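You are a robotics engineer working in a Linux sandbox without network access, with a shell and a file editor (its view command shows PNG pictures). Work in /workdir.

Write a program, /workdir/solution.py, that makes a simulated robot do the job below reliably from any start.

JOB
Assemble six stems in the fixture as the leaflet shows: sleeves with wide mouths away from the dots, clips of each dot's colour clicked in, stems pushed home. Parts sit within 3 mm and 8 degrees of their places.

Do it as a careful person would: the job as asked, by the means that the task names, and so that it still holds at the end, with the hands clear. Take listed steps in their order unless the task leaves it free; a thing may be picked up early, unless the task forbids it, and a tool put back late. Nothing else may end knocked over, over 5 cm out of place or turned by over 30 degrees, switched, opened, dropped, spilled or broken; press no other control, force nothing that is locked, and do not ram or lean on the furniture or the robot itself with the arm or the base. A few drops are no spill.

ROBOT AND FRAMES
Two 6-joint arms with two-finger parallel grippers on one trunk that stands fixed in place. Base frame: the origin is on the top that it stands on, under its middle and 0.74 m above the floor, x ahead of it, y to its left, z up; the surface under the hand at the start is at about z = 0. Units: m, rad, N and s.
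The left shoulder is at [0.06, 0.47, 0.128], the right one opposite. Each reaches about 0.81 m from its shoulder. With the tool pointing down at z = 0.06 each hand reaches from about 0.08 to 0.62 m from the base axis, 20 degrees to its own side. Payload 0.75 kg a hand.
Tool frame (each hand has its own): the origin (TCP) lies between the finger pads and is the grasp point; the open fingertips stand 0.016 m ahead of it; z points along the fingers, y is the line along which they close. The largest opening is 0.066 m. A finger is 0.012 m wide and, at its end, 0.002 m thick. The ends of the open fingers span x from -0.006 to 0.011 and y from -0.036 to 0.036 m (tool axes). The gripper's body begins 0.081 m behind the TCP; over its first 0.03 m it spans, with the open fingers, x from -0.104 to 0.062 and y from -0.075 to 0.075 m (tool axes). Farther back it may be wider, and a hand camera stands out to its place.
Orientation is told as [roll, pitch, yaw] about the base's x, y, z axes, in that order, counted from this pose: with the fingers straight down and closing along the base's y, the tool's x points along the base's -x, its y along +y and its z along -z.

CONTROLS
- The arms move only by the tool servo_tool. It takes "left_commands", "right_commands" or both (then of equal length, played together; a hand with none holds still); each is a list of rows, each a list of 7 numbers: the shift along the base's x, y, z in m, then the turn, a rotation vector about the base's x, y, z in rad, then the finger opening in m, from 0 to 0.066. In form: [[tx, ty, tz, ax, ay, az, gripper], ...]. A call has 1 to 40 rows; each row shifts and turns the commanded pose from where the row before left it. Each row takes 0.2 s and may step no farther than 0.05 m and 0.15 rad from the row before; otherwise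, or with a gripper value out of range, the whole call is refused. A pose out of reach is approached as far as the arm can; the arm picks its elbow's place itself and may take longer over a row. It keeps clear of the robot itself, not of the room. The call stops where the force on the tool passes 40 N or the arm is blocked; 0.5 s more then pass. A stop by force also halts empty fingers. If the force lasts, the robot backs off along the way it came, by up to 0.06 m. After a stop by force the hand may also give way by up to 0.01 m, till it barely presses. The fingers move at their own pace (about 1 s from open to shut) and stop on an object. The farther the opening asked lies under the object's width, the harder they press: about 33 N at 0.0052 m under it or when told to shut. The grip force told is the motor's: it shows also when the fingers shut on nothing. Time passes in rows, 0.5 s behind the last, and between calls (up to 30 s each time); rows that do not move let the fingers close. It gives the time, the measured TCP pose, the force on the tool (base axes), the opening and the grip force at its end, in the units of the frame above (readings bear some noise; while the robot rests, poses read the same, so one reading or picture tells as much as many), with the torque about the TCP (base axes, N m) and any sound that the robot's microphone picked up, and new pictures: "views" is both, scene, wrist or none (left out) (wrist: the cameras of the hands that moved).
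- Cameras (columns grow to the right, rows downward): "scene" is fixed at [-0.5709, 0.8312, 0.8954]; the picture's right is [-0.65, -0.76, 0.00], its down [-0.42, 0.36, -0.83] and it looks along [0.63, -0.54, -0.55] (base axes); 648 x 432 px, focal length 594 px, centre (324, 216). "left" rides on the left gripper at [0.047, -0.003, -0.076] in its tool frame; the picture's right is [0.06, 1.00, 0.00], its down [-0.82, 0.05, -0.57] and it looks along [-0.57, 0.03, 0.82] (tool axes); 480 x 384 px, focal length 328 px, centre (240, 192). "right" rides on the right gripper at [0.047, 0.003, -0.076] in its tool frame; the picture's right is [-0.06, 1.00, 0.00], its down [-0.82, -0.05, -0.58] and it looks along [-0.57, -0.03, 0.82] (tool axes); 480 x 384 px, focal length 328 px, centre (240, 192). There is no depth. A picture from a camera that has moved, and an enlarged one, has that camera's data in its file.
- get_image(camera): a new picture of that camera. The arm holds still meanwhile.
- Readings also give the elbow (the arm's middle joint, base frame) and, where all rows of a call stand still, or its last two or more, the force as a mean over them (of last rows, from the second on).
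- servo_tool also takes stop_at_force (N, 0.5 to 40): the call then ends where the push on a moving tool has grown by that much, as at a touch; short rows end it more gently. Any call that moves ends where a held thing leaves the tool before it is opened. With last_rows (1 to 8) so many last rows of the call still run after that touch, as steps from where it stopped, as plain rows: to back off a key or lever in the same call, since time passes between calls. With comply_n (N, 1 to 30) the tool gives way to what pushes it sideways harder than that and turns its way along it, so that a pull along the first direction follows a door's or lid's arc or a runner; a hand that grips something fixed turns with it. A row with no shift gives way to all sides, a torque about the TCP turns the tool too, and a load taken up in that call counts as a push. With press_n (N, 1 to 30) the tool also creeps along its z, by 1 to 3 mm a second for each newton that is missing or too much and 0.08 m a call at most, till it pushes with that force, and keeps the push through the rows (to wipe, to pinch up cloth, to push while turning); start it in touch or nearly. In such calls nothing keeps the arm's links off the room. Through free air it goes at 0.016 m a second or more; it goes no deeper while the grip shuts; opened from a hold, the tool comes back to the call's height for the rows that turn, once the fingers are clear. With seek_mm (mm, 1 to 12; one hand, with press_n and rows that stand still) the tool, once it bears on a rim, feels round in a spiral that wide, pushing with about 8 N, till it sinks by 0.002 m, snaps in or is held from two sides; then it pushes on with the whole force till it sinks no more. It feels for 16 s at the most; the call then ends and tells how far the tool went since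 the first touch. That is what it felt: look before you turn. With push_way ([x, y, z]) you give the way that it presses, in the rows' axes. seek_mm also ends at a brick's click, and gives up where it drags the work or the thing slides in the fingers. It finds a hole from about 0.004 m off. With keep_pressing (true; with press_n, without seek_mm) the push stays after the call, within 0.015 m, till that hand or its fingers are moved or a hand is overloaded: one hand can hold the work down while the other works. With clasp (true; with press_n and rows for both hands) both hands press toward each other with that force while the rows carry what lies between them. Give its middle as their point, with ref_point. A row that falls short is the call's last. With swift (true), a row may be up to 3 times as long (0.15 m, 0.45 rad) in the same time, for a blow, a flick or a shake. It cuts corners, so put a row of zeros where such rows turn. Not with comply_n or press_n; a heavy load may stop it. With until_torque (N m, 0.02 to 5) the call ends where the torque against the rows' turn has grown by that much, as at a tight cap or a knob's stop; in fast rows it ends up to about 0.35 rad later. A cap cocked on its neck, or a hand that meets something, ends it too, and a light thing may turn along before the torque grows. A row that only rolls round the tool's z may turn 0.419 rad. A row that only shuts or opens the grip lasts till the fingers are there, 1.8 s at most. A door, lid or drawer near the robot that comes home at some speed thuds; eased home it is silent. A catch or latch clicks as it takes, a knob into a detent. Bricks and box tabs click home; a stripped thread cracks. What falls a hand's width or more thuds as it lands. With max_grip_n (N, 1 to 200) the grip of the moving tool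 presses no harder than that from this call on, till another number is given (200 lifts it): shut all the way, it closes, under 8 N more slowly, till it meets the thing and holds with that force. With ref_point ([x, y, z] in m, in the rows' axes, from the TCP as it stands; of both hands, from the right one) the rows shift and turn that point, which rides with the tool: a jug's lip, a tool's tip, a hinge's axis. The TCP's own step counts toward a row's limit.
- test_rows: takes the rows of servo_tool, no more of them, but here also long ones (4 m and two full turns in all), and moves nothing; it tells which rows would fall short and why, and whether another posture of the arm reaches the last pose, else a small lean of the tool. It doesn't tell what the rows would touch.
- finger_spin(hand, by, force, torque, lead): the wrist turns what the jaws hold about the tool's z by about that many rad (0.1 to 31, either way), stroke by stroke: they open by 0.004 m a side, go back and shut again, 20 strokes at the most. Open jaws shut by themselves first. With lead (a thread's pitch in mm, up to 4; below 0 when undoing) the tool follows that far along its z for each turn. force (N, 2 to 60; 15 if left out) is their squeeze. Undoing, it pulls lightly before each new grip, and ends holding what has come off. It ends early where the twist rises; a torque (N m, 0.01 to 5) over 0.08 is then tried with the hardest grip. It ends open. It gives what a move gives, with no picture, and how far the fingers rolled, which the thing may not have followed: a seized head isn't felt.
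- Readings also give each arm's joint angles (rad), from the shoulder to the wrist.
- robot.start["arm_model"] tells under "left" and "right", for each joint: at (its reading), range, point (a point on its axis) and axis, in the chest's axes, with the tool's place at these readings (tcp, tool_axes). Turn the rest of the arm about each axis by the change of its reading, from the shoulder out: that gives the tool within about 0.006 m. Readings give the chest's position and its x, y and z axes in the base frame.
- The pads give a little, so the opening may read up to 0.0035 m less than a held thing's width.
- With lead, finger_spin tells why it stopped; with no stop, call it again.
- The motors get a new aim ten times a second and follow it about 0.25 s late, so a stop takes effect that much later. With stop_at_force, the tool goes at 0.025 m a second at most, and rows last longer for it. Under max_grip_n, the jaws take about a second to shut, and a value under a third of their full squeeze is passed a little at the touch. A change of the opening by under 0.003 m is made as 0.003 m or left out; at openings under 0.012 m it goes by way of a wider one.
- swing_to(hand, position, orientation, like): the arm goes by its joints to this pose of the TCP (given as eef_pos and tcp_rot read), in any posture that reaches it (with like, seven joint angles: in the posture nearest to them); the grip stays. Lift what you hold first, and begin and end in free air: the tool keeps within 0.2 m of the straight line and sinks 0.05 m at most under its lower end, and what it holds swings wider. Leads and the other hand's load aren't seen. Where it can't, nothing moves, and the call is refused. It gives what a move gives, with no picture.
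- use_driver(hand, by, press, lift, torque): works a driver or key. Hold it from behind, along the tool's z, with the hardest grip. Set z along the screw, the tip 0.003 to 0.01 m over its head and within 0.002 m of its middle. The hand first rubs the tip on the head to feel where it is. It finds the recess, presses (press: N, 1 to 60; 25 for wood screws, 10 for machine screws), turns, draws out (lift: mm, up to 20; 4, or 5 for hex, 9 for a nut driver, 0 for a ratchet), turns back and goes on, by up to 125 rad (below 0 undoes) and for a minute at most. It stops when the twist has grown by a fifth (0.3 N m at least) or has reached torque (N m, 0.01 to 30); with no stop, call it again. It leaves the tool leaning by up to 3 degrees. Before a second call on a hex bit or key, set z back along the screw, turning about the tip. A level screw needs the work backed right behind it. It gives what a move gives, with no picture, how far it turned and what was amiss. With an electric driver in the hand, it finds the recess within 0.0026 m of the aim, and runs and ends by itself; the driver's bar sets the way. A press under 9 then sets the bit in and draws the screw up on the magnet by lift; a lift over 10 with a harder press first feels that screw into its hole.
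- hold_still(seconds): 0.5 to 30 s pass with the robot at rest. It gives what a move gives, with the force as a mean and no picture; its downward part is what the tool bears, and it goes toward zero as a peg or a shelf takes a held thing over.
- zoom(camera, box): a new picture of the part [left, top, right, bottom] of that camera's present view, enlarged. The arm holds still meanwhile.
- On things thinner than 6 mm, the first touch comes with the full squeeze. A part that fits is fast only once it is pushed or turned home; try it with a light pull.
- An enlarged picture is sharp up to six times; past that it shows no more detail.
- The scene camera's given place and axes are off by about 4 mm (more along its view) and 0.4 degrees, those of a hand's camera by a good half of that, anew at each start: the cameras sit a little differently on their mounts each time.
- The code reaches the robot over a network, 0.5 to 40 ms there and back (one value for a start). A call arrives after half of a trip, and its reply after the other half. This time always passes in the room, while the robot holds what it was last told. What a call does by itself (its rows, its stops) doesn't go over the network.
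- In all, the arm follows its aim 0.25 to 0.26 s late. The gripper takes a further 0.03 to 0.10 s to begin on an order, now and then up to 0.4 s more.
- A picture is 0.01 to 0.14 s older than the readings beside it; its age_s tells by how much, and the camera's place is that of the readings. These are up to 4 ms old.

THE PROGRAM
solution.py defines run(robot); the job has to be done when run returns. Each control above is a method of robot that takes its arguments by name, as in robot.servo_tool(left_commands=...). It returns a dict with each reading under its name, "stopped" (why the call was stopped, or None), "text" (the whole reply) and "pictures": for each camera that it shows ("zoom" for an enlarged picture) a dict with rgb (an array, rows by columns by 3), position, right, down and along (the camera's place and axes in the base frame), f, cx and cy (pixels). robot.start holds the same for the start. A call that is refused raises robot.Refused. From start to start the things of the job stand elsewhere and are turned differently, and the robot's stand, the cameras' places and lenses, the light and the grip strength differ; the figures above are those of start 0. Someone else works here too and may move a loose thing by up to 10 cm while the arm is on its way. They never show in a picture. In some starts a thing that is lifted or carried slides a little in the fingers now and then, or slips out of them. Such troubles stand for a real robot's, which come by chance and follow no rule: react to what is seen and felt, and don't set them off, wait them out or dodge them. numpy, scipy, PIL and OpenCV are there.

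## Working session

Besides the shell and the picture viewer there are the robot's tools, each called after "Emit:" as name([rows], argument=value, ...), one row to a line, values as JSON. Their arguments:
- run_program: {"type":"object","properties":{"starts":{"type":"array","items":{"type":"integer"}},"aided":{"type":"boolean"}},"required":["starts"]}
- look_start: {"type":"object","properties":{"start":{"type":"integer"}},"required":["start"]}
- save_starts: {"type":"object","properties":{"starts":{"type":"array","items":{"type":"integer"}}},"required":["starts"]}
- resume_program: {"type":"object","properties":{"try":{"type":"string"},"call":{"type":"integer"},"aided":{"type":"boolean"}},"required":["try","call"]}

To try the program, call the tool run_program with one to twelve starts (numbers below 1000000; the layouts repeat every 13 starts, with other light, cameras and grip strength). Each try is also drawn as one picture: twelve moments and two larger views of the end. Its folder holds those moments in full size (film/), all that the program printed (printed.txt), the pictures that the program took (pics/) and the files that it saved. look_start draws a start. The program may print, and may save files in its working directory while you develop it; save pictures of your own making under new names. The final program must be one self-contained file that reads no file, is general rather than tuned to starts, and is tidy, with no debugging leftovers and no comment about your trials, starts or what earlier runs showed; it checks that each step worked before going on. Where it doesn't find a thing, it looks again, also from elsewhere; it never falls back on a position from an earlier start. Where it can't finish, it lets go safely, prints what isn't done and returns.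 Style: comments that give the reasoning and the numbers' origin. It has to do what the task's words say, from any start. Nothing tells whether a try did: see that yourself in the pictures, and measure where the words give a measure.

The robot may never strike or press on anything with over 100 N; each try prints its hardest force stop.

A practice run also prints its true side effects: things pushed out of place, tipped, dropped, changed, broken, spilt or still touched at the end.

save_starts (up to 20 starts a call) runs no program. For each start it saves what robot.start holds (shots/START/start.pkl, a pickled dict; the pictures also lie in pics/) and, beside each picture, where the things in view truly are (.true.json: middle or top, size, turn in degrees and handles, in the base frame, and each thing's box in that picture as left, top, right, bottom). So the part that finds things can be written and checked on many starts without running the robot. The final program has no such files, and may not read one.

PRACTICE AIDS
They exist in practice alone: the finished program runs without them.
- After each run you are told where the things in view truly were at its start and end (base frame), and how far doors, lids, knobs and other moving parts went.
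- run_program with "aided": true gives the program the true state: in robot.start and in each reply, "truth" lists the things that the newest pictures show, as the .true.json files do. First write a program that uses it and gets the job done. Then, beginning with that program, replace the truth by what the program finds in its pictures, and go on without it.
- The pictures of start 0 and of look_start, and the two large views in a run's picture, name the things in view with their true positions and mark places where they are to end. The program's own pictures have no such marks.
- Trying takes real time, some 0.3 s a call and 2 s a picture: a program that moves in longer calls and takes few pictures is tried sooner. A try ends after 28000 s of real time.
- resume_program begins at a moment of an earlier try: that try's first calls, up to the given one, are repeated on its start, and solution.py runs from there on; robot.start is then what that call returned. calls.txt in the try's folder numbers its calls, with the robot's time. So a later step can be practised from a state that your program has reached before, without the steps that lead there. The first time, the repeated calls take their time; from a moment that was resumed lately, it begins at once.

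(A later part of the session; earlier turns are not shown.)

```bash
cd /workdir && wc -l dev/p*.py && cat dev/mk.sh && cat dev/p4_arm.py
```

```text
   179 dev/p1_geom.py
   250 dev/p2_vision.py
   162 dev/p3_shapes.py
   369 dev/p4_arm.py
   318 dev/p5_plan.py
   650 dev/p6_job.py
    69 dev/parts.py
  1997 total
#!/bin/bash
cd /workdir; cat dev/p1_geom.py dev/p2_vision.py dev/p3_shapes.py dev/p4_arm.py dev/p5_plan.py dev/p6_job.py $(for f in "$@"; do echo dev/$f.py; done) > solution.py; python3 -m py_compile solution.py

# ----------------------------------------------------------------------------- the arms
# The hand's frame has the tool's axes, with its origin between the fingertips.

FINGERTIPS = shift(3.8, 0, 16)
MOUNTS = {      # the cameras in the hand's frame, from the robot's description
    "left": shift(43.2, -2.76, -91.5) @ turn(*np.array([-28.1, -26.43, 83.63]) * DEG),
    "right": shift(43.2, 2.76, -91.5) @ turn(*np.array([-26.86, -28.55, 90.23]) * DEG)}
JOINTS = [0, 1, 3, 4, 5, 6]     # of the seven readings; the third is a dummy
GIRTH = np.array([94, 50, 44, 38, 32, 26])      # radii round the forearm, from the elbow's housing on
SWING = (-1.13, 1.33)           # rad; beyond these test_rows says that the arm would meet the body

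GAINS = np.array([80, 230, 230, 50, 50, 26]) * 1e3   # N mm / rad; the joints' stiffness
SLACK = np.array([4, 12, 8, 1.5, 3, 4]) * 1e-3      # rad; most of each joint's dead band by friction

# The readings are off by several degrees and millimetres. A Kalman filter learns why from
# every picture of a known thing. Its parts, with their standard deviations beforehand:
OFFSETS, SAG, WRIST, STAND, LOCAL = slice(0, 6), slice(6, 8), slice(8, 14), slice(14, 20), slice(20, 26)
DOUBT = np.r_[np.array([1.5, 1, 1, 2.5, 2.5, 2.5]) * DEG,    # each joint's zero
              np.array([1.0, 1.0]) * DEG,                    # shoulder and elbow at full stretch
              spread(2, 2, 2, 1, 1, 1),                      # the hand on its wrist
              spread(1, 1, 2, 0.1, 0.1, 0.1),                # the arm's base in the world
              spread(0.6, 0.6, 0.8, 0.15, 0.15, 0.15)]       # the rest, which varies with posture

ENOUGH = 0.45       # a thing that is there scores 0.55 or more, a chance fit under 0.4

Sighting = namedtuple("Sighting", "pose score whole merit state doubt")


class Mishap(Exception):
    """A step did not go as planned; it may be tried again."""


def hand_pose(x=0.0, y=0.0, z=0.0, yaw=0.0, pitch=0.0, roll=0.0):
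    """Fingers down, the camera looking along `yaw`; a positive pitch tips its view down."""
    return shift(x, y, z) @ turn(z=yaw) @ turn(y=pitch) @ turn(x=roll) @ pose(DOWN)


def split(step, pace):
    """A twist as rows of at most `pace` mm; none if it is next to nothing."""
    count = int(np.ceil(max(norm(step[:3]) / pace, norm(step[3:]) / 0.1) - 1e-3))
    return [step / max(count, 1)] * count


class Arm:
    def __init__(self, robot, side):
        self.robot, self.side = robot, side
        model, chest = robot.start["arm_model"][side], np.array(robot.start["chest position"])
        self.axes = np.array([np.array(model["axis"][j]) / norm(model["axis"][j]) for j in JOINTS])
        self.pivots = (np.array(model["point"])[JOINTS] + chest) * 1000
        self.limits = np.vstack([np.add(SWING, (-0.03, 0.03)), np.array(model["range"])[JOINTS[1:]]])
        self.home_q = np.array(model["at"])[JOINTS]
        self.home = axes_pose(model["tool_axes"], (np.array(model["tcp"]) + chest) * 1000)
        self.wrist = apply(inv(self.home @ FINGERTIPS), self.pivots[4])     # in the hand's frame
        self.mount = MOUNTS[side]
        self.lens = None                    # any whole picture of this camera
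        self.base = np.eye(4)               # the robot's base frame in the world
        self.state, self.doubt = np.zeros(26), np.diag(DOUBT ** 2)
        self.opening = 66.0                 # as last ordered
        self.q = self.home_q
        self.lead = np.zeros(6)             # how far each joint's aim is ahead of the joint
        self.load = None                    # the part between the fingers,
        self.held = self.grasp = None       # its pose in the hand's frame, how it was taken,
        self.troubles = 0                   # and the mishaps since
        self.sounds = ""
        self.balked = False                 # whether the last move was cut short by the robot's body
        self.bad_poses = []                 # of the hand, where something went wrong
        self._note(robot.start)

    # ---- where the hand is

    def _note(self, reply):
        side = self.side
        q = np.array(reply[side + "_joint angles"])[JOINTS]
        # What the model can't explain fades over about half a radian of joint travel.
        keep = np.ones(26)
        keep[LOCAL] = np.exp(-norm(q - self.q) / 0.6)
        self.state = self.state * keep
        self.doubt = self.doubt * np.outer(keep, keep) + np.diag((1 - keep ** 2) * DOUBT ** 2)
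        self.q = q
        R = Rotation.from_euler("xyz", reply[side + "_tcp_rot"]).as_matrix() @ DOWN
        # The pose is read more finely than the joints, so the difference is carried along.
        self.finer = gap(self._chain(q)[0], pose(R, np.array(reply[side + "_eef_pos"]) * 1000))
        self.width = reply[side + "_gripper_width"] * 1000
        self.force = self.base[:3, :3] @ reply[side + "_force"]

    def _chain(self, q):
        """The tool's pose in the base frame for these joint angles, and its Jacobian."""
        R, p, axes, pivots = np.eye(3), np.zeros(3), [], []
        for axis, pivot, angle in zip(self.axes, self.pivots, q - self.home_q):
            axes.append(R @ axis)
            pivots.append(R @ pivot + p)
            R = R @ cv2.Rodrigues(axis * angle)[0]
            p = pivots[-1] - R @ pivot
        tool = pose(R, p) @ self.home
        return tool, np.vstack([np.cross(axes, tool[:3, 3] - pivots).T, np.transpose(axes)])

    def _true(self, q, state):
        """The hand's pose in the world when the joints read q."""
        bent = q + state[OFFSETS]
        bent[1:3] -= state[SAG] * self._chain(q)[1][2, 1:3] / 600      # by the weight's lever
        tool = nudge(self._chain(bent)[0], self.finer)
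        return nudge(untwist(state[STAND]) @ self.base @ tool @ FINGERTIPS @ untwist(state[WRIST]), state[LOCAL])

    @property
    def hand(self):
        return self._true(self.q, self.state)

    @property
    def camera(self):
        return self.hand @ self.mount

    def forearm(self, q):
        """Points along it in the world, from the elbow (60 mm ahead of the shoulder and 300 mm
        above it when that joint reads 0) to the wrist."""
        swing = pose(None, self.pivots[1]) @ turn(z=q[0] * self.axes[0, 2])
        elbow = apply(swing @ turn(y=q[1]), (60, 0, 300))
        wrist = apply(self._chain(q)[0] @ FINGERTIPS, self.wrist)
        return apply(self.base, np.linspace(elbow, wrist, len(GIRTH)))

    def cramped(self, q):
        """Whether the controls would stop short of this posture. They keep the roots of the
        fingers about 105 mm from the front of the arm's own turret."""
        turret = apply(shift(*self.pivots[0, :2]) @ turn(z=q[0] * self.axes[0, 2]), (39, 0, 76))
        roots = apply(self._chain(q)[0] @ FINGERTIPS, [(-4, -39, -75), (-4, 39, -75)])
        return np.linalg.norm(roots - turret, axis=1).min() < 108

    def anchor(self, base, loose):
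        """Move the world's origin: the robot's base frame lies at this pose in it, this surely."""
        self.base = base
        self.doubt[STAND, STAND] += np.diag(loose ** 2)

    def joints_for(self, hand, near=None):
        """The joint readings that put the hand at this pose, or None. Without `near`, the
        search starts with the elbow up and the wrist's last joint in mid range."""
        q = near
        if near is None:
            here = apply(inv(self.base) @ hand, self.wrist) - self.pivots[1]
            q = np.array([np.arctan2(here[1], here[0]) * self.axes[0, 2], 0.3, 1.5, 0, 1.35, 0])
            if not SWING[0] - 0.15 < q[0] < SWING[1] + 0.15:
                return None
            q[5] = twist(inv(self._true(q, self.state)) @ hand)[5] * np.sign(self.axes[5] @ self.home[:3, 2])
        for _ in range(25):
            error = gap(inv(self.base) @ self._true(q, self.state) @ inv(FINGERTIPS), inv(self.base) @ hand @ inv(FINGERTIPS))
            if norm(error[:3]) < 0.03 and norm(error[3:]) < 2e-4:
                q = np.r_[q[:5], np.angle(np.exp(1j * q[5]))]
                return q if (q > self.limits[:, 0]).all() and (q < self.limits[:, 1]).all() else None
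            step = np.linalg.solve(self._chain(q + self.state[OFFSETS])[1], error)
            q = q + step / max(1, np.abs(step).max() / 0.4)
            if q[2] < 0.1:      # the elbow is straight: out of reach
                return None
        return None

    # ---- looking

    def picture(self, point=None):
        """The camera's whole view, or enlarged about a point as if that were 100 mm away."""
        if point is None:
            picture = Picture(self.robot.get_image(camera=self.side)["pictures"][self.side])
        else:
            point = apply(inv(self.camera), point)
            half = self.lens.size / 2 / np.clip(point[2] / 100, 1.1, 5)
            middle = np.clip(self.lens.project(point), half, self.lens.size - half)
            box = [int(round(edge)) for edge in (*(middle - half), *(middle + half))]
            picture = Picture(self.robot.zoom(camera=self.side, box=box)["pictures"]["zoom"])
        for polygon in finger_shadows(self.width):
            picture.cover(apply(inv(self.mount), polygon))
        return picture

    def find_mount(self):
        """The camera sits a little differently each time; the open fingers show how."""
        picture = self.lens = Picture(self.robot.get_image(camera=self.side)["pictures"][self.side])
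        match = Match(picture, finger_shape(self.width), inv(MOUNTS[self.side]),
                      np.diag(spread(2.5, 2, 3, 0.3, 0.3, 0.3) ** 2))
        if match.score > 0.6:
            self.mount = inv(match.pose)
        return match.score > 0.6

    def sight(self, picture, shape, guess, loose, blockers=(), rest=np.eye(4)):
        """Match a thing near the guess (a pose in the world; `loose` is its spread), from
        which it stands off by `rest`. The difference is shared between the thing and the
        filter, by how unsure each is."""
        def seen(x):
            return inv(self._true(self.q, self.state + x[:26]) @ self.mount) @ guess @ untwist(x[26:]) @ rest
        expected = seen(np.zeros(32))
        slopes = np.array([twist(inv(expected) @ seen(d)) for d in np.eye(32) * 1e-4]).T / 1e-4
        doubt = block_diag(self.doubt, np.diag(loose ** 2))
        joint = slopes @ doubt @ slopes.T + np.diag(spread(0.1, 0.1, 0.1, 0.03, 0.03, 0.03) ** 2)
        view = inv(self.camera)
        match = Match(picture, shape, expected, joint, [(s, view @ T) for s, T in blockers])
        gain, x = doubt @ slopes.T @ np.linalg.inv(joint), np.zeros(32)
        for _ in range(3):
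            x = gain @ (twist(inv(seen(x)) @ match.pose) + slopes @ x)
        shrink = match.information @ np.linalg.inv(np.eye(6) + joint @ match.information)
        return Sighting(guess @ untwist(x[26:]) @ rest, match.score * (match.seen >= 25), match.whole, max(match.merit, 0),
                        self.state + x[:26], (doubt - doubt @ slopes.T @ shrink @ slopes @ doubt)[:26, :26])

    def believe(self, sighting):
        """The thing's pose in the world, or None. If it is there, the filter learns from it."""
        if sighting.score < ENOUGH:
            return None
        self.state, self.doubt = sighting.state, sighting.doubt
        self.base, self.state[STAND] = untwist(self.state[STAND]) @ self.base, 0
        return sighting.pose

    def locate(self, picture, shape, guesses, loose, blockers=()):
        return self.believe(max((self.sight(picture, shape, guess, loose, blockers) for guess in guesses), key=lambda s: s.merit))

    def locate_held(self, picture, shape, guess, loose, slides):
        """The same for a thing between the fingers; poses are in the hand's frame. It pivots about
        the pads. It is taken to have slid down or tipped `slides` times as far if that fits clearly better."""
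        lever = np.eye(6)
        lever[:3, 3:] = np.cross(inv(guess)[:3, 3] * (1, 0, 0), np.eye(3)).T
        matches = {s: Match(picture, shape, inv(self.mount) @ guess, lever @ np.diag((loose * (1, 1, s, 1, s, 1)) ** 2) @ lever.T)
                   for s in {1, slides}}
        match = matches[slides if matches[slides].merit > 1.1 * matches[1].merit else 1]
        return self.mount @ match.pose if match.score >= ENOUGH - 0.05 and match.seen >= 20 else None

    def follow_tip(self, picture):
        """A stem may have tipped in the fingers, which shows at its far end alone. So raise its
        model about the pads until the top of the tip leaves the stem's colour, which at this
        grazing angle pales to that of wood."""
        pads = shift(inv(self.held)[0, 3])
        for pitch in np.arange(15, -20, -0.2) * DEG:
            held = self.held @ pads @ turn(y=pitch) @ inv(pads)
            top = apply(inv(self.mount) @ held, [(106.5, y, 4.3) for y in (-2, 0, 2)])
            if picture.share("orange", top) + picture.share("wood", top) == 0:
                return held
        return self.held

    def aimed(self, hand, point):
        """This pose slid sideways until the point shows just short of the fingertips, in the
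        part of the picture that the fingers leave free (5 to 25 degrees off the hand's z)."""
        eye, ray = apply(hand, self.mount[:3, 3]), hand[:3, :3] @ (-np.tan(17 * DEG), 0, 1)
        return shift(*(point - eye - ray * (point[2] - eye[2]) / ray[2])) @ hand

    # ---- moving

    def along(self, start, goal):
        """Hand poses and joints about every 40 mm or 0.25 rad of the way that `go` takes."""
        q0, q1 = self.joints_for(start), self.joints_for(goal)
        if q0 is None or q1 is None:
            yield goal, None
            return
        count, q = int(max(norm(gap(start, goal)[:3]) / 40, np.abs(q1 - q0).max() / 0.25)) + 1, q0
        for t in np.arange(1, count + 1) / count:
            hand = pose(self._true(q0 + t * (q1 - q0), self.state)[:3, :3], start[:3, 3] + t * gap(start, goal)[:3])
            q = self.joints_for(hand, q)
            yield hand, q

    def _steps(self, q0, q1, pace):
        """A straight line for the tool, turned as the joints would turn it, so that the
        wrist goes round the way that it can. `pace` is in mm a row."""
        first, last = self._chain(q0)[0], self._chain(q1)[0]
        count = int(max(norm(last[:3, 3] - first[:3, 3]) / pace, np.abs(q1 - q0).max() / 0.2)) + 1
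        while True:
            path = [pose(self._chain(q0 + t * (q1 - q0))[0][:3, :3], first[:3, 3] + t * (last[:3, 3] - first[:3, 3]))
                    for t in np.linspace(0, 1, count + 1)]
            steps = np.array([gap(a, b) for a, b in zip(path, path[1:])])
            if np.linalg.norm(steps[:, 3:], axis=1).max() < 0.14:       # the controls allow 0.15
                return steps
            count += 1 + count // 10

    def _send(self, steps, **options):
        """Play these steps. What the joints don't follow of them is kept in mind as lead."""
        rows = [[*map(float, step[:3] / 1000), *map(float, step[3:]), self.opening / 1000] for step in steps]
        self.lead = self.lead + np.linalg.solve(self._chain(self.q)[1], np.sum(steps, 0))
        for i in range(0, len(rows), 40):
            before = self.q
            reply = self.robot.servo_tool(**{self.side + "_commands": rows[i:i + 40]}, views="none", **options)
            self._note(reply)
            self.sounds += str(reply.get("heard") or "")
            self.lead -= self.q - before
            self.balked = "out of reach" in reply["text"]
            if self.balked:
                self.lead = np.clip(self.lead, -SLACK, SLACK)
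            if reply["stopped"]:
                self.lead = np.zeros(6)
                self.check_grip()
                raise Mishap(f"the {self.side} arm was stopped")

    def go(self, hand, pace=45.0, touching=False):
        """Move by the difference between where the hand is and this pose. A joint that turns
        back first gets its dead band on top, or the hand would swerve by several mm. In free
        air, what is then still missing is put down to gravity; in touch it is strain, which
        the next move takes off again."""
        before = self.q
        q = self.joints_for(hand, before if norm(gap(self.hand, hand)[3:]) < 0.5 else None)
        if q is None:
            raise Mishap(f"the {self.side} arm can't reach")
        steps = self._steps(before, q, pace)
        first, last = self._chain(before)[1], self._chain(q)[1]
        going, ending = (np.linalg.solve(J, step) * len(steps) for J, step in ((first, steps[0]), (last, steps[-1])))
        early = np.where(np.abs(going) > 0.002, np.sign(going) * SLACK, np.clip(self.lead, -SLACK, SLACK))
        late = np.where(np.abs(ending) > 0.02, np.sign(ending) * SLACK, early)
        # The arm trails its rows and a picture may be 0.14 s old, so still rows let it come to rest.
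        still = np.zeros((1 + (pace > 20), 6))
        self._send([*split(first @ (early - self.lead), 25), *steps, *split(last @ (late - early), 25), *still])
        if not (touching or self.resting):
            self.lead = np.where(np.abs(self.q - before) > 0.005, late, np.clip(self.lead, -SLACK, SLACK))
        if norm(gap(self.hand, hand)[:3]) > (5 if self.balked and pace < 20 else 30):
            raise Mishap(f"the {self.side} arm did not get there")

    def relax(self):
        """Take off all strain, lest the hand spring aside when the fingers open."""
        self._send(split(self._chain(self.q)[1] @ -self.lead, 25))

    def sink(self, hand, pace=4.0, touching=False):
        """A short, nearly vertical move. The wrist takes out the level error by tilting the hand
        a fraction of a degree, so that the big joints with their wide dead bands need not turn back."""
        now, upright = apply(self.hand, self.wrist), apply(hand, self.wrist)
        tilt = np.cross(upright - hand[:3, 3], (now - upright) * (1, 1, 0)) / norm(self.wrist) ** 2
        self.go(nudge(hand, np.r_[0, 0, 0, tilt * min(1, 1.2 * DEG / (norm(tilt) + 1e-9))]), pace, touching)

    def settle(self, hand, within, tries=4):
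        """Soft joints with friction stop a millimetre or so off, so go again until the hand is
        close enough. `within` holds the tolerances across the table and in height. False if
        it comes to rest on something instead."""
        for _ in range(tries):
            error = gap(self.hand, hand)
            if self.resting or (norm(error[:2]) < within[0] and abs(error[2]) < within[1]):
                break
            # A height that is good enough is left alone.
            self.sink(shift(z=-error[2] * (abs(error[2]) < within[1])) @ hand, 8)
        free = not self.resting
        if not free:
            self.relax()
        return free

    def feel(self, way, distance, step=3.0):
        """Advance in steps until the hand touches, and take the last push back. Friction alone
        makes for up to 3 mm of lag or 4 N, but only a touch makes for both, once a first step
        has taken up the joints' dead bands."""
        self.go(shift(*way * 2) @ self.hand, 8)
        start, force, ordered = self.hand[:3, 3], self.force, 0.0
        while ordered < distance:
            self._send([np.r_[self.base[:3, :3].T @ way * step, 0, 0, 0]])
            ordered += step
            lag = ordered - (self.hand[:3, 3] - start) @ way
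            if lag + (force - self.force) @ way / 2 > 5:
                return self._send([np.r_[self.base[:3, :3].T @ way * -lag, 0, 0, 0]])

    def lean(self, force):
        """Push with this much more force, until the next `go`. The arm is five times softer
        sideways than outwards, so each joint is wound up by its own share of the load."""
        J = self._chain(self.q)[1]
        force = self.base[:3, :3].T @ force
        lever = (self._chain(self.q)[0] @ FINGERTIPS)[:3, 3] - self._chain(self.q)[0][:3, 3]
        self._send(split(J @ (J.T @ np.r_[force, np.cross(lever, force)] / GAINS), 8))

    def grip(self, opening, squeeze=200):
        """Open or shut. A row that only changes the grip lasts until the fingers are there."""
        self.opening = float(opening)
        self._send(np.zeros((1, 6)), max_grip_n=squeeze)

    def take(self, part, held, grasp):
        self.load, self.held, self.grasp, self.troubles = part, held, grasp, 0

    @property
    def holding(self):
        return self.width > 4       # half of the thinnest part

    @property
    def resting(self):
        return self.force[2] > 8    # in free air, friction reads as 6 N upwards at most

    def check_grip(self):
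        if self.load and not self.holding:
            raise Mishap(f"the {self.load.kind.name} has slipped out")
```

```bash
cd /workdir && cat runs/049_start143/log.txt | cut -c1-260 | head -60; ls runs/049_start143 runs/049_start143/o
```

```text
[1 2s]   r 9 [ 130.8 -117.5 -122.8] g66  -> [ 405.1 -431.8  212.5] F [-2.6, 0.7, -0.5] w66.0 
[1 2s]   go (400.0,-430.0,200.0|0.0,0.0,0.0) off [ 1.2 -1.7 -3.5]
[2 4s]   l 4 [ 11.3 -40.1  12. ] g66  -> [404.6 430.8 213.6] F [-6.2, 2.0, -3.6] w66.0 
[2 4s]   go (400.0,430.0,200.0|0.0,0.0,0.0) off [ 0.6  0.8 -2.4]
[3 4s]    match other pic3 score 0.97 n 106 d [ 0.9  1.4  0.9 -0.3  0.  -0.3] wh 1.00 m 99 0.58s
[4 4s]    match other pic4 score 0.98 n 106 d [0.3 0.  0.8 0.1 0.2 0.2] wh 1.00 m 102 0.59s
[5 7s]   r 12 [-176.7  295.5   21.4] g66  -> [ 230.3 -139.7  231. ] F [-3.4, -5.2, -3.6] w66.0 
[5 7s]   go (230.2,-145.4,218.4|0.0,0.0,60.0) off [-1.9  2.3 -3.4]
[6 7s]    match fix pic6 score 0.62 n 1041 d [ 6.5  3.1  4.7 -1.6 -3.1 -8.7] wh 0.88 m 378 8.54s
[6 7s]    match fix pic6 score 0.74 n 1060 d [-6.9 -2.8  5.7  1.6  4.1 -9.1] wh 0.91 m 539 7.75s
[6 7s]    match fix pic6 score 0.67 n 940 d [-20.8   5.    9.1   1.3   4.3  -1.1] wh 0.83 m 415 6.28s
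[6 7s]    match fix pic6 score 0.74 n 1060 d [-20.8   4.2   5.6   1.3   4.2  -1.1] wh 0.91 m 570 6.95s
[6 7s]    match fix pic6 score 0.65 n 1100 d [-20.9   3.4   2.2   1.3   4.2  -1.1] wh 0.93 m 458 4.57s
[6 7s] MISHAP the right camera does not make out the fixture
[6 7s] MISHAP the right arm finds no free way
[6 7s] MISHAP the right arm finds no free way
[6 7s] MISHAP the right arm finds no free way
[7 7s] FINAL [('gresle', [150, -43, 13], -97.0, 0), ('oraste', [120, 244, 6], -117.0, 1), ('gresle', [324, -347, 13], 94.0, 0), ('oraste', [290, 396, 6], -93.0, 1), ('gresle', [423, -181, 13], 158.0, 0), ('oraste', [339, 298, 6], -86.0, 1), ('gresle', [91, -27
[7 7s] END real 56s
runs/049_start143:
calls.txt
film
film.png
log.txt
o
pics
printed.txt
raw.pkl
scene7.jpg
solution.py
start.pkl

runs/049_start143/o:
3.jpg
3.pkl
4.jpg
4.pkl
6.jpg
6.pkl
```

```bash
cd /workdir && cat dev/p6_job.py
```

```text
# ----------------------------------------------------------------------------- the job

UP = np.array([0, 0, 1.0])
EXACT = np.zeros(6)
HOME = 32.7         # a stem's middle along its sleeve when its collar meets the wide mouth
BORE_PLAY = 2.5     # the bore is this much wider than the stem all round, so the stem lies low
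CLIP_SEAT = 12.2    # a clip's middle over the sleeve's axis once it has clicked in,
CLIP_PROUD = 1.2    # and how much higher it lies on the catches before that
TILT = 6 * DEG      # lifts a sleeve's narrow end 10 mm over its wide one, clear of the posts
TRIES = 12          # at each step
SEARCHES = 8        # of the whole table, in all


class Bay:
    def __init__(self, number):
        self.number, self.x = number, bay_x(number)
        # The sleeve's narrow end, and with it the clip's roller, points to the dot.
        self.seat = shift(self.x, 0, SEAT) @ turn(z=-90 * DEG)
        self.colour = None
        self.sleeve = self.clip = self.stem = None      # the poses of the parts that are in it
        self.clicked = self.home = False

    @property
    def pocket(self):
        """Where a clip lies before it is pressed in."""
        return self.sleeve @ shift(POCKET, 0, CLIP_SEAT + CLIP_PROUD)

    def contents(self):
        return [(kind.shape, place) for kind, place in ((SLEEVE, self.sleeve), (CLIPS.get(self.colour), self.clip), (STEM, self.stem))
                if place is not None]

    def lacks(self):
        """The steps that are still to do here."""
        return [step for step, done in (("sleeve", self.sleeve is not None), ("clip", self.clicked), ("stem", self.home)) if not done]


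class Job:
    def __init__(self, robot):
        self.arms = [Arm(robot, "right"), Arm(robot, "left")]
        self.plan = Planner(self.arms)
        self.bays = [Bay(number) for number in range(6)]
        self.busy = self.arms[0]            # the one arm that is not parked
        self.holds = {}                     # by a kind's name, the grasps that will fit the next one
        self.searches = 0
        self.failures = (Mishap, robot.Refused, np.linalg.LinAlgError)

    # ---- getting about

    def park(self, arm):
        arm.opening = 66.0
        self.move(arm, arm.base @ hand_pose(400, np.sign(arm.pivots[0, 1]) * 430, 200))

    def move(self, arm, goal):
        """Up, across and down."""
        for hand in self.plan.route(arm, goal):
            error = gap(arm.hand, hand)
            if norm(error[:3]) > 8 or norm(error[3:]) > 3 * DEG:
                arm.go(hand)

    def travel(self, arm, goal):
        if self.busy is not arm:
            self.park(self.busy)
        self.busy = arm
        self.move(arm, goal)

    def view(self, arm, point, distance, **options):
        """A picture of this point, or None if this arm can't get one."""
        hand = self.plan.viewpoint(arm, np.array(point, float), distance, **options)
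        if hand is None:
            return None
        arm.opening = 66.0
        try:
            self.travel(arm, hand)
        except self.failures:
            return None
        return arm.picture()

    def blockers(self, arm, x=0.0, reach=1.5 * PITCH, but=None):
        """The load, and the parts in the bays within reach of x, but for the one at that pose."""
        things = [(shape, place) for bay in self.bays if abs(bay.x - x) < reach for shape, place in bay.contents() if place is not but]
        return things + ([(arm.load.kind.shape, arm.hand @ arm.held)] if arm.load else [])

    def see_fixture(self, arm, picture):
        return arm.locate(picture, FIXTURE, [np.eye(4)], EXACT, self.blockers(arm, reach=np.inf)) is not None

    def see_fitted(self, arm, picture, kind, guesses, loose, but):
        blockers = self.blockers(arm, guesses[0][0, 3], but=but) + [(FIXTURE, np.eye(4))]
        return arm.locate(picture, kind.shape, guesses, loose, blockers)

    def resee_sleeve(self, arm, picture, bay, loose):
        place = self.see_fitted(arm, picture, SLEEVE, [bay.sleeve], loose, bay.sleeve)
        if place is not None:
            bay.sleeve = place

    # ---- finding things

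    def spots(self, arm):
        """Points that, seen from 380 mm, cover this arm's half of the table."""
        side = np.sign(arm.pivots[0, 1])
        return [apply(arm.base, (x, side * y, 0))
                for x, y in ((310, 200), (530, 260), (530, 440), (290, 420), (70, 250), (110, 70))]

    def find_fixture(self):
        """Make the fixture the world's origin. Both arms have to reach it, so begin between them."""
        for arm in self.arms:
            for point in [(330, 0, 0)] + self.spots(arm):
                picture = self.view(arm, point, 380)
                for patch in picture.patches(arm.camera, "grey", 295, 165, PLATE)[:3] if picture else []:
                    best = max((arm.sight(picture, FIXTURE, level(patch, 0) @ turn(z=end), spread(10, 10, 0, 0, 0, 3))
                                for end in (0, np.pi)), key=lambda s: s.merit)
                    # The bays are all alike, so a fit that is one bay off looks nearly as good.
                    best = max((arm.sight(picture, FIXTURE, level(best.pose) @ shift(x), spread(5, 5, 0, 0, 0, 1))
                                for x in (-PITCH, 0, PITCH)), key=lambda s: s.merit)
                    if best.score > 0.5:
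                        return arm, level(best.pose)
        raise Mishap("the fixture is nowhere to be seen")

    def calibrate(self, arm):
        """Show the filter the fixture from several sides, and read the dots meanwhile."""
        facing, seen = -np.sign(arm.pivots[0, 1]), 0
        for x, distance, yaw in ((0, 330, 90), (-40, 250, 30), (40, 210, 75), (-80, 220, -15)):
            picture = self.view(arm, (x, -facing * 30, BEAM), distance, yaws=facing * (yaw + np.array([0, 15])))
            if picture and self.see_fixture(arm, picture):
                seen += 1
                self.read_dots(arm, picture)
        if seen < 2:
            raise Mishap(f"the {arm.side} camera does not make out the fixture")

    def read_dots(self, arm, picture):
        disc = np.array([(x, y, 0) for x in (-4, 0, 4) for y in (-4, 0, 4)])
        for bay, colour in product(self.bays, CLIPS):
            if picture.share(colour, apply(inv(arm.camera), disc + (bay.x, DOT_Y, PLATE))) > 0.85:
                bay.colour = colour

    def find_leaflet(self, arm):
        """It stands right behind the fixture, and the wall 40 mm behind its top. Until it is
        found, all of that strip counts as taken."""
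        picture = self.view(arm, (230, 0, 60), 480, yaws=(-30, -15, 0, 15, 30))
        place = picture and arm.locate(picture, LEAFLET, [shift(175)], spread(8, 25, 0.5, 0.2, 0.5, 3))
        if place is not None:
            self.plan.room[0] = (place @ turn(y=30 * DEG), (0, -210, 0), (250, 210, 304))

    def identify(self, arm, picture, part, loose, habit=1.05):
        """The best sighting of a part near its pose, any way round and in any rest; on the rail
        it can only be upright. Where two fit about equally, it is taken to be upright, and by
        the factor `habit` to lie as it was believed to."""
        blockers = self.blockers(arm, part.pose[0, 3]) + [(FIXTURE, np.eye(4))] if part.floor is None else []
        rests = part.kind.rests[:1] if part.floor == RAIL else part.kind.rests
        sightings = [(arm.sight(picture, part.kind.shape, part.ground @ turn(z=end * DEG), loose, blockers, rest),
                      (1.1 if rest is rests[0] else 1) * (habit if rest is part.rest and not end else 1))
                     for rest in rests for end in range(0, 360, 90 if part.small else 180)]
        return max(sightings, key=lambda pair: pair[0].merit * pair[1])[0]

    def see_rack(self, arm, picture, point):
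        """The rack's pose, if it shows clearly under this point. It is light and may get shoved."""
        for patch in picture.patches(arm.camera, "wood", 230, 50, BOARD):
            if (np.abs(apply(inv(patch), point)[:2]) < (140, 45)).all():
                rack = arm.sight(picture, RACK, level(patch, 0), spread(15, 4, 0, 0, 0, 2))
                if rack.score > 0.7 and rack.whole > 0.5:
                    self.plan.rack = [(rack.pose, *box) for box in RACK.boxes]
                    return rack.pose
        return None

    def clip_at(self, arm, picture, kind, patch):
        """The clip that shows as this patch. Its size tells little of its height, so it lies
        where the line of sight meets the rail, the board or the table."""
        eye = arm.camera[:3, 3]
        rail, board, table = (Part(kind, shift(*(eye - patch[:3, 3]) * floor / (eye[2] - patch[2, 3])) @ patch, floor)
                              for floor in (RAIL, BOARD, 0))
        ring = [(15 * np.cos(a), 15 * np.sin(a), -3) for a in np.arange(16) * np.pi / 8]
        wood = picture.share("wood", apply(inv(arm.camera) @ rail.pose, ring))
        rack = self.see_rack(arm, picture, rail.pose[:3, 3]) if wood else None
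        if rack is None:
            return rail if wood > 0.5 else table
        return next((part for part, outline in ((rail, (115, 5.5)), (board, (116, 26)))
                     if (np.abs((inv(rack) @ part.pose)[:2, 3]) < outline).all()), table)

    def scan(self, arm, picture, kinds):
        """Add the parts of these kinds that lie about in this picture to the list."""
        plan = self.plan
        for kind in kinds:
            for patch in picture.patches(arm.camera, kind.shape.colour, kind.length, kind.width, kind.rests[0][2, 3])[:8]:
                part = Part(kind, patch, 0)
                if part.small:
                    part = self.clip_at(arm, picture, kind, patch)
                middle = level(part.pose, 5)[None, :3, 3]
                if min(plan.distances(arm, middle, False), clearance(middle, plan.bench[:1])) < 0:
                    continue
                best = self.identify(arm, arm.picture(part.pose[:3, 3]) if part.small else picture, part,
                                     spread(2 + kind.length / 30, 3, 0.3, 0.5, 0.3, 1 + 200 / kind.length))
                found = Part(kind, best.pose, part.floor, best.score * best.whole)
                same = [other for other in plan.loose if other.kind is kind and
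                        (np.abs(apply(inv(other.frame), found.pose[:3, 3])[:2]) < (kind.length * 0.7 + 8, 20)).all()]
                if best.score > ENOUGH and best.whole > 0.6 and all(other.score < found.score for other in same):
                    plan.loose = [other for other in plan.loose if other not in same] + [found]

    def survey(self, arm):
        for point in self.spots(arm):
            picture = self.view(arm, point, 380)
            if picture:
                self.scan(arm, picture, [SLEEVE, STEM, *CLIPS.values()])

    def look_for(self, arm, kind, point):
        picture = self.view(arm, point, 300)
        if picture:
            self.scan(arm, picture, [kind])

    def find_lost(self, arm, kind, place):
        """Look for a part that has left the fingers at this pose. Unless it turns up on the
        table, it may have come to rest on the fixture below, at any of its levels."""
        known = len(self.plan.loose)
        self.look_for(arm, kind, place[:3, 3] * (1, 1, 0))
        if len(self.plan.loose) > known or clearance(level(place, 0)[None, :3, 3], self.plan.bench[:1])[0] > kind.length / 2:
            return
        picture = self.view(arm, level(place, SEAT)[:3, 3], 220)
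        if picture and self.see_fixture(arm, picture):
            best = max((self.identify(arm, picture, Part(kind, level(place, z) @ kind.rests[0]), spread(10, 10, 4, 10, 6, 8))
                        for z in (PLATE, BEAM, POSTS, SEAT + SLEEVE_AXIS)), key=lambda sighting: sighting.merit)
            if best.score > ENOUGH:
                self.plan.loose.append(Part(kind, best.pose))

    def search(self, kind):
        """Look the table over again until a part of this kind turns up, each time from
        other viewpoints."""
        self.searches += 1
        if self.searches > SEARCHES:
            raise Mishap(f"no {kind.name} is to be found")
        offset, distance = ((0, 340), (70, 270), (-70, 270))[self.searches % 3]
        for arm in sorted(self.arms, key=lambda arm: arm is not self.busy):
            for point in self.spots(arm):
                picture = self.view(arm, point + (offset, offset / 2, 0), distance)
                if picture:
                    self.scan(arm, picture, [kind])
                if any(part.kind is kind for part in self.plan.loose):
                    return

    def prepare(self):
        for arm in self.arms:
            self.park(arm)
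        for arm in self.arms:
            if not (arm.find_mount() or self.view(arm, self.spots(arm)[0], 300) and arm.find_mount()):
                raise Mishap(f"the {arm.side} camera does not make out its fingers")
        first, fixture = self.find_fixture()
        self.plan.bench = [(np.eye(4), (-150, -100, -20), (150, 68, PLATE)), (np.eye(4), (-141, -58, 0), (141, 58, POSTS + 2))]
        self.plan.room = [(shift(165) @ turn(y=30 * DEG), (0, -260, 0), (250, 260, 304)),
                          (shift(365), (0, -2000, 0), (500, 2000, 2000))]
        for arm in self.arms:
            arm.anchor(inv(fixture), spread(25, 25, 0, 0, 0, 4) if arm is first else spread(4, 4, 0, 0, 0, 1))
        for arm in sorted(self.arms, key=lambda arm: arm is not first):
            arm.base = first.base
            self.calibrate(arm)
            if arm is first:
                self.find_leaflet(arm)
            self.survey(arm)
        if not all(bay.colour for bay in self.bays):
            raise Mishap("the colours of the dots can't be read")

    # ---- taking a part

    def choose(self, kind):
        """A part of this kind, and the grasp and arm to fit it with, or else to move it. First
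        come those that are perched or have tumbled, or lie close to the fixture, which is the
        more in the way the fuller it gets; then the awkward ones, since the near bays leave more choice."""
        plan, options = self.plan, []
        for part in [part for part in plan.loose if part.kind is kind]:
            grasp, arm = plan.useful_grasp(part, self.holds[kind.name], 8)
            urgency = 200 * (part.floor is None) + 100 * (not part.upright) + 50 * part.handled + 30 * (abs(part.pose[1, 3]) < 170)
            options.append((urgency + (grasp.cost if arm else -1), part, grasp, arm))
        for _, part, grasp, arm in sorted(options, key=lambda option: -option[0]):
            if arm is None:
                grasp, arm = plan.grasp(part, dict.fromkeys(self.arms, makeshifts(kind)))
            if arm:
                return part, grasp, arm
            plan.loose.remove(part)
        return None

    def pick(self, part, grasp, arm):
        """One try at taking a part. It is looked at twice on the way down, as it may have been moved."""
        planned, rest, arm.opening = part.frame, part.rest, 66.0
< truncated lines 282-328 >
...     raise Mishap(f"the fingers did not close on the {kind.name}")
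        self.plan.loose.remove(part)
        arm.take(part, pinched(inv(arm.hand) @ part.pose), grasp)
        arm.go(shift(z=16) @ arm.hand, 15)
        arm.go(self.plan.above(arm, hand), 25)

    def put_down(self, arm, holds):
        """Lay the load where it can be taken with one of these holds, if any are given."""
        part = self.plan.handy_spot(arm, holds)
        if part is None:
            raise Mishap(f"there is no room to put the {arm.load.kind.name} down")
        hand = part.pose @ inv(arm.held)
        self.travel(arm, self.plan.above(arm, hand))
        arm.go(hand @ shift(z=-20), 25)
        arm.check_grip()
        self.lower(arm, shift(z=0.5) @ hand)
        self.let_go(arm, 30)
        part.handled = True
        self.plan.loose.append(part)

    def lower(self, arm, hand):
        arm.go(shift(z=8) @ hand, 8)
        arm.go(shift(z=3) @ hand, 4)
        arm.settle(hand, (6, 1), 3)

    def fetch(self, kind, places):
        """The arm that holds a part of this kind ready for these places; it fetches one unless
        it still does. One that has given trouble twice is put down and taken afresh."""
        self.holds[kind.name] = self.plan.holds(kind, places)
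        for _ in range(16):
            arm = self.busy
            if arm.load and arm.load.kind is kind and arm.grasp.square and arm.troubles < 2:
                return arm
            if arm.load:
                self.put_down(arm, self.holds[arm.load.kind.name])
            choice = self.choose(kind)
            if choice:
                self.pick(*choice)
            else:
                self.search(kind)
        raise Mishap(f"no {kind.name} can be taken")

    def see_load(self, arm, picture, loose):
        arm.check_grip()
        kind, arm.held = arm.load.kind, pinched(arm.held)
        if not kind.fits(arm.width):
            arm.grasp = arm.grasp._replace(square=False)
            raise Mishap(f"the {kind.name} has turned in the fingers")
        # The fingers hide too much of a clip to tell a slide from a chance fit, but it can't be far off.
        held = arm.locate_held(picture, kind.shape, arm.follow_tip(picture) if kind is STEM else arm.held, loose,
                               slides=1 if arm.load.small else 3)
        if held is not None:
            arm.held = held
        elif not arm.load.small:
            raise Mishap(f"the {kind.name} can't be made out between the fingers")

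    def bring(self, arm, place, bay, height):
        """Carry the load over its place and take bearings from a row of the bay's posts."""
        arm.check_grip()
        hand = shift(z=height) @ place @ inv(arm.held)
        hands = [arm.aimed(hand, np.array([bay.x, y, POSTS])) for y in (-48, 48)]
        self.travel(arm, self.plan.easiest(arm, sorted(hands, key=lambda other: norm(gap(hand, other))) + [hand]))
        picture = arm.picture()
        if not arm.load.small:
            self.see_load(arm, picture, spread(2, 0.7, 2, 1, 4, 1.5))
        if not self.see_fixture(arm, picture):
            raise Mishap("the fixture can't be made out")
        return picture

    def let_go(self, arm, rise):
        arm.relax()
        arm.grip(arm.grasp.opening)
        arm.load = None
        arm.go(arm.hand @ shift(z=-rise), 15)

    def look_at(self, arm, point, z):
        """Open wide, rise to this height and take a picture of the point."""
        arm.opening = 66.0
        hand = raised(arm.hand, z)
        arm.go(self.plan.easiest(arm, [arm.aimed(hand, point), hand, shift(*(arm.base[:3, 1] * np.sign(arm.pivots[0, 1]) * 40)) @ hand]))
        picture = arm.picture()
        self.see_fixture(arm, picture)
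        return picture

    # ---- the sleeves

    def fit_sleeve(self, bay):
        arm = self.fetch(SLEEVE, [bay.seat, bay.seat @ shift(z=26) @ turn(y=-TILT)])
        self.bring(arm, bay.seat @ turn(y=-TILT), bay, 50)
        self.seat_sleeve(arm, bay.seat)
        self.let_go(arm, 30)
        self.check_sleeve(arm, self.look_at(arm, bay.seat[:3, 3] + 20 * arm.hand[:3, 0] * (1, 1, 0), CRUISE), bay)
        self.plan.bench.append((bay.seat, (-56, -20, -40), (56, 20, 19)))       # with room for its clip

    def seat_sleeve(self, arm, seat):
        """The cradle leaves 0.7 mm at the ends, less than the arm's scatter. So the wide end goes
        in first, on a slant that brings it up to its stops. Pressed down there, the sleeve levels
        between the pads; were the hand to level it, joints would turn back and make it swerve."""
        def hand_at(x, z):
            return seat @ shift(x, aside, z) @ turn(y=-TILT) @ inv(arm.held)

        def miss():
            return (inv(seat) @ arm.hand @ arm.held)[:3, 3]

        # At the stops the soft arm gives way round its shoulder. The posts leave it 1.4 mm for
        # that: a sleeve that is pressed on to one rolls over. So aim against it, or come again.
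        aside = 0.5 * np.sign(arm.pivots[0, 1])
        for _ in range(3):
            for x, z, pace in ((10, 27, 20), (6.5, 18, 8), (3, 11, 4)):
                arm.go(hand_at(x, z), pace)
            arm.go(hand_at(-2.5, 5), 3, touching=True)
            if abs(miss()[1]) < 1.4 and miss()[0] > -3:
                break
            aside -= 0.4 * miss()[1]
        # Once it is nearly down and sinks no more, a harder push could only twist it in the fingers.
        for _ in range(4):
            height = miss()[2]
            if height < 1:
                break
            arm.lean(-4 * UP - 1.5 * seat[:3, 0])
            if height - 0.4 < miss()[2] < 3:
                break
        if miss()[2] > 4 or miss()[0] < -3.5:
            raise Mishap("the sleeve is caught on the posts")

    def check_sleeve(self, arm, picture, bay):
        place = self.see_fitted(arm, picture, SLEEVE, [bay.seat @ turn(x=roll * DEG) for roll in (0, -30, 30)],
                                spread(1.5, 1.5, 1.5, 8, 2, 2), bay.sleeve)
        if not near(place, bay.seat, spread(2, 2, 2.5, 6, 2.5, 2.5)):
            bay.sleeve, bay.home = None, False
            self.plan.loose.append(Part(SLEEVE, bay.seat if place is None else place))
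            raise Mishap("the sleeve does not sit in its cradle")
        bay.sleeve = place

    # ---- the clips

    def fit_clip(self, bay):
        kind = CLIPS[bay.colour]
        arm = self.fetch(kind, [shift(z=z) @ bay.pocket for z in (2, 22)])
        self.resee_sleeve(arm, self.bring(arm, bay.pocket, bay, 34), bay, spread(0.7, 0.7, 0.3, 1.5, 0.3, 0.5))
        arm.sounds = ""
        self.lay_clip(arm, bay)
        clip = self.see_clip(arm, bay)
        # On the pocket's rim a clip lies askew or off its middle; its tilt is hard to see. It
        # has to lie truer to be pressed a second time.
        for limits in (spread(2, 2.2, 3, 15, 16, 7), spread(1.2, 1.5, 3, 15, 16, 5)):
            if not near(clip, bay.pocket, limits):
                break
            if "snap" in arm.sounds or self.press(arm, clip):
                bay.clip, bay.clicked = bay.pocket @ shift(z=-CLIP_PROUD), True
                return
            arm.grip(kind.opening)
            clip = self.see_clip(arm, bay)
        if clip is None:
            self.find_lost(arm, kind, bay.pocket)
        else:
            self.plan.loose.append(Part(kind, shift(z=1) @ clip))       # as high as the rim would hold it
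        raise Mishap("the clip has not clicked in")

    def lay_clip(self, arm, bay):
        """The pocket leaves 1 mm all round, and a little more at the roller's open end. The clip
        is set down firmly, lest it drop and hop."""
        for z in (17, 10):
            arm.go(shift(z=z) @ bay.pocket @ inv(arm.held), 15)
        picture = arm.picture()
        self.see_load(arm, picture, spread(0.5, 0.3, 0.8, 1, 2, 1))
        self.resee_sleeve(arm, picture, bay, spread(0.5, 0.5, 0.3, 1, 0.3, 0.3))
        hand = bay.pocket @ shift(0.4) @ inv(arm.held)
        arm.sink(shift(z=6) @ hand)
        arm.settle(shift(z=5) @ hand, (0.8, 2.5))
        arm.sink(shift(z=-1.5) @ hand, touching=True)
        self.let_go(arm, 14)

    def see_clip(self, arm, bay):
        picture = arm.picture()
        self.resee_sleeve(arm, picture, bay, spread(0.7, 0.7, 0.3, 2, 0.3, 0.5))
        guesses = [bay.pocket, bay.pocket @ turn(z=np.pi)]
        return arm.locate(picture, CLIPS[bay.colour].shape, guesses, spread(2, 1.5, 0.5, 6, 6, 6))

    def press(self, arm, clip):
        """Press on the clip with the shut fingertips, 4 N more at a time, until it clicks. In
        the grip it would only slide."""
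        hand = arm.hand
        corner = max(((x, 0, 0) for x in (-5, 5)), key=lambda c: -apply(hand, c)[2])
        corner = np.array(corner) * min(1, abs(hand[2, 0]) / 0.1)
        hand = shift(*(apply(clip, (0, 0, CLIP_MIDDLE)) - apply(hand, corner))) @ hand
        arm.grip(0)
        arm.go(shift(z=5) @ hand, 8)
        arm.settle(shift(z=4) @ hand, (1.2, 2.5), 2)
        arm.sink(shift(z=-1) @ hand)
        for _ in range(7):
            if "snap" not in arm.sounds:
                arm.lean(-4 * UP)
        arm.go(shift(z=25) @ arm.hand, 15)
        return "snap" in arm.sounds

    # ---- the stems

    def fit_stem(self, bay):
        if bay.stem is None:
            self.thread(bay)
        self.push_home(self.arms[1], bay)

    def thread(self, bay):
        def stem_at(tip):
            # Aim 1 mm high: a sleeve that is lifted falls back, one that is pressed is levered out.
            return level(bay.sleeve) @ shift(tip - 108, 0, 1)

        arm = self.fetch(STEM, [shift(z=20) @ stem_at(70), stem_at(-90)])
        # The fingers stop 15 mm short of the sleeve's mouth.
        last = min(85, -66 + 108 - inv(arm.held)[0, 3])
        self.resee_sleeve(arm, self.bring(arm, stem_at(last), bay, 50), bay, spread(0.7, 0.7, 0.3, 1.5, 0.3, 0.5))
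        arm.go(shift(z=30) @ stem_at(-95) @ inv(arm.held))
        arm.go(stem_at(-80) @ inv(arm.held), 15)
        for _ in range(3):
            arm.go(stem_at(-68) @ inv(arm.held), 15)
            picture = arm.picture()
            self.see_load(arm, picture, spread(1, 0.5, 0.7, 1, 1, 0.7))
            self.see_fixture(arm, picture)      # first, since the rings of the mouth look alike
            self.resee_sleeve(arm, picture, bay, spread(0.5, 0.5, 0.3, 1, 0.3, 0.3))
            if norm(apply(inv(stem_at(-68)) @ arm.hand @ arm.held, (108, 0, 0))[1:]) < 4:
                break
        # Only ever forwards: a joint that turns back makes the hand swerve. The steps are
        # short at the mouth, so that a miss is felt before it pushes hard.
        for tip in np.r_[-60, -53, -46, np.linspace(-38, last, 9)]:
            arm.go(stem_at(tip) @ inv(arm.held), 8)
            lag = -(inv(stem_at(tip)) @ arm.hand @ arm.held)[0, 3]
            if lag > 5 and tip < 50:
                for back in np.arange(tip - lag - 12, -90, -15):
                    arm.go(stem_at(back) @ inv(arm.held), 8)
                raise Mishap("the stem is stuck")
        bay.stem = arm.hand @ arm.held
        self.let_go(arm, 18)

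    def push_home(self, arm, bay):
        """Push the head with the fingers' front edges, which leaves the stem free to follow the
        bore. Leaning back by 20 degrees makes these edges upright."""
        axis = level(bay.sleeve)
        head = apply(inv(axis) @ bay.stem, (-108, 0, 0))[0]

        def hand_at(x, z=-9):
            return axis @ hand_pose(x, 0, z, 0, -20 * DEG)

        if arm is not self.busy or norm(gap(arm.hand, hand_at(head))[:3]) > 120:
            self.travel(arm, self.plan.above(arm, hand_at(head - 32)))
        arm.opening = 6.0
        arm.go(hand_at(head - 32, 14))
        for x in np.linspace(min(head - 22, -100), -88, max(int((-88 - head) / 15), 0) + 3):
            arm.go(hand_at(x), 8)
        forwards = axis[:3, 0]
        arm.feel(forwards, 18)
        arm.lean(10 * forwards)
        arm.go(hand_at(-100, 0), 10)
        arm.go(hand_at(-100, 25), 15)
        bay.stem = axis @ shift(HOME, 0, -BORE_PLAY)
        picture = self.look_at(arm, apply(axis, (-55, 0, 0)), CRUISE)
        self.check_sleeve(arm, picture, bay)
        home = level(bay.sleeve) @ shift(HOME, 0, -BORE_PLAY)
        place = self.see_fitted(arm, picture, STEM, [home], spread(4, 1, 0.3, 2, 0.2, 1), bay.stem)
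        if not near(place, home, spread(2, 2.5, 2.5, 8, 4, 4)):
            bay.stem = home @ shift(-60) if place is None else place
            raise Mishap("the stem is not home")
        bay.home = True
        self.plan.bench.append((home, (-108, -9, -40), (108, 9, 7)))

    # ---- the whole

    def recover(self):
        """Get the hand into free air, and see where a lost part has got to."""
        arm, lost = self.busy, None
        if arm.load and not arm.holding:
            lost, arm.load = (arm.load.kind, arm.hand @ arm.held), None
        arm.troubles += 1
        arm.bad_poses.append(arm.hand)
        arm.go(self.plan.above(arm, arm.hand), 20)
        if lost:
            self.find_lost(arm, *lost)
        for part in list(self.plan.loose):
            if part.floor and not part.score and not arm.load:      # it may have fallen off the rail
                self.look_for(arm, part.kind, part.pose[:3, 3])

    def attempt(self, goal, bay):
        """Do this step in this bay, and before it any earlier one that has come undone."""
        steps, mishap = {"sleeve": self.fit_sleeve, "clip": self.fit_clip, "stem": self.fit_stem}, None
        for _ in range(TRIES):
            try:
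                if mishap:
                    self.recover()
                while goal in bay.lacks():
                    steps[bay.lacks()[0]](bay)
                return
            except self.failures as error:
                mishap = error
                print(f"Bay {bay.number + 1}: {mishap}.")
        raise Mishap(f"bay {bay.number + 1} can't be finished")

    def withdraw(self):
        """Lay down what is still in the fingers, and get clear of the work."""
        for _ in range(3):
            with suppress(*self.failures):
                if self.busy.load:
                    self.recover()
                if self.busy.load:
                    self.put_down(self.busy, None)
                return self.park(self.busy)

    def run(self):
        """The leaflet's order: the nearest bay whole, then five sleeves, five clips, five stems."""
        first, *others = self.bays
        try:
            self.prepare()
            for bays in ([first], others):
                for goal, bay in product(("sleeve", "clip", "stem"), bays):
                    self.attempt(goal, bay)
        except self.failures as error:
            print(f"Giving up: {error}.")
        self.withdraw()
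        missing = [f"the {step} in bay {bay.number + 1}" for bay in self.bays for step in bay.lacks()]
        print(f"Not done: {', '.join(missing)}." if missing else "All six stems are assembled.")


def run(robot):
    Job(robot).run()
```

View /workdir/runs/049_start143/o/6.jpg

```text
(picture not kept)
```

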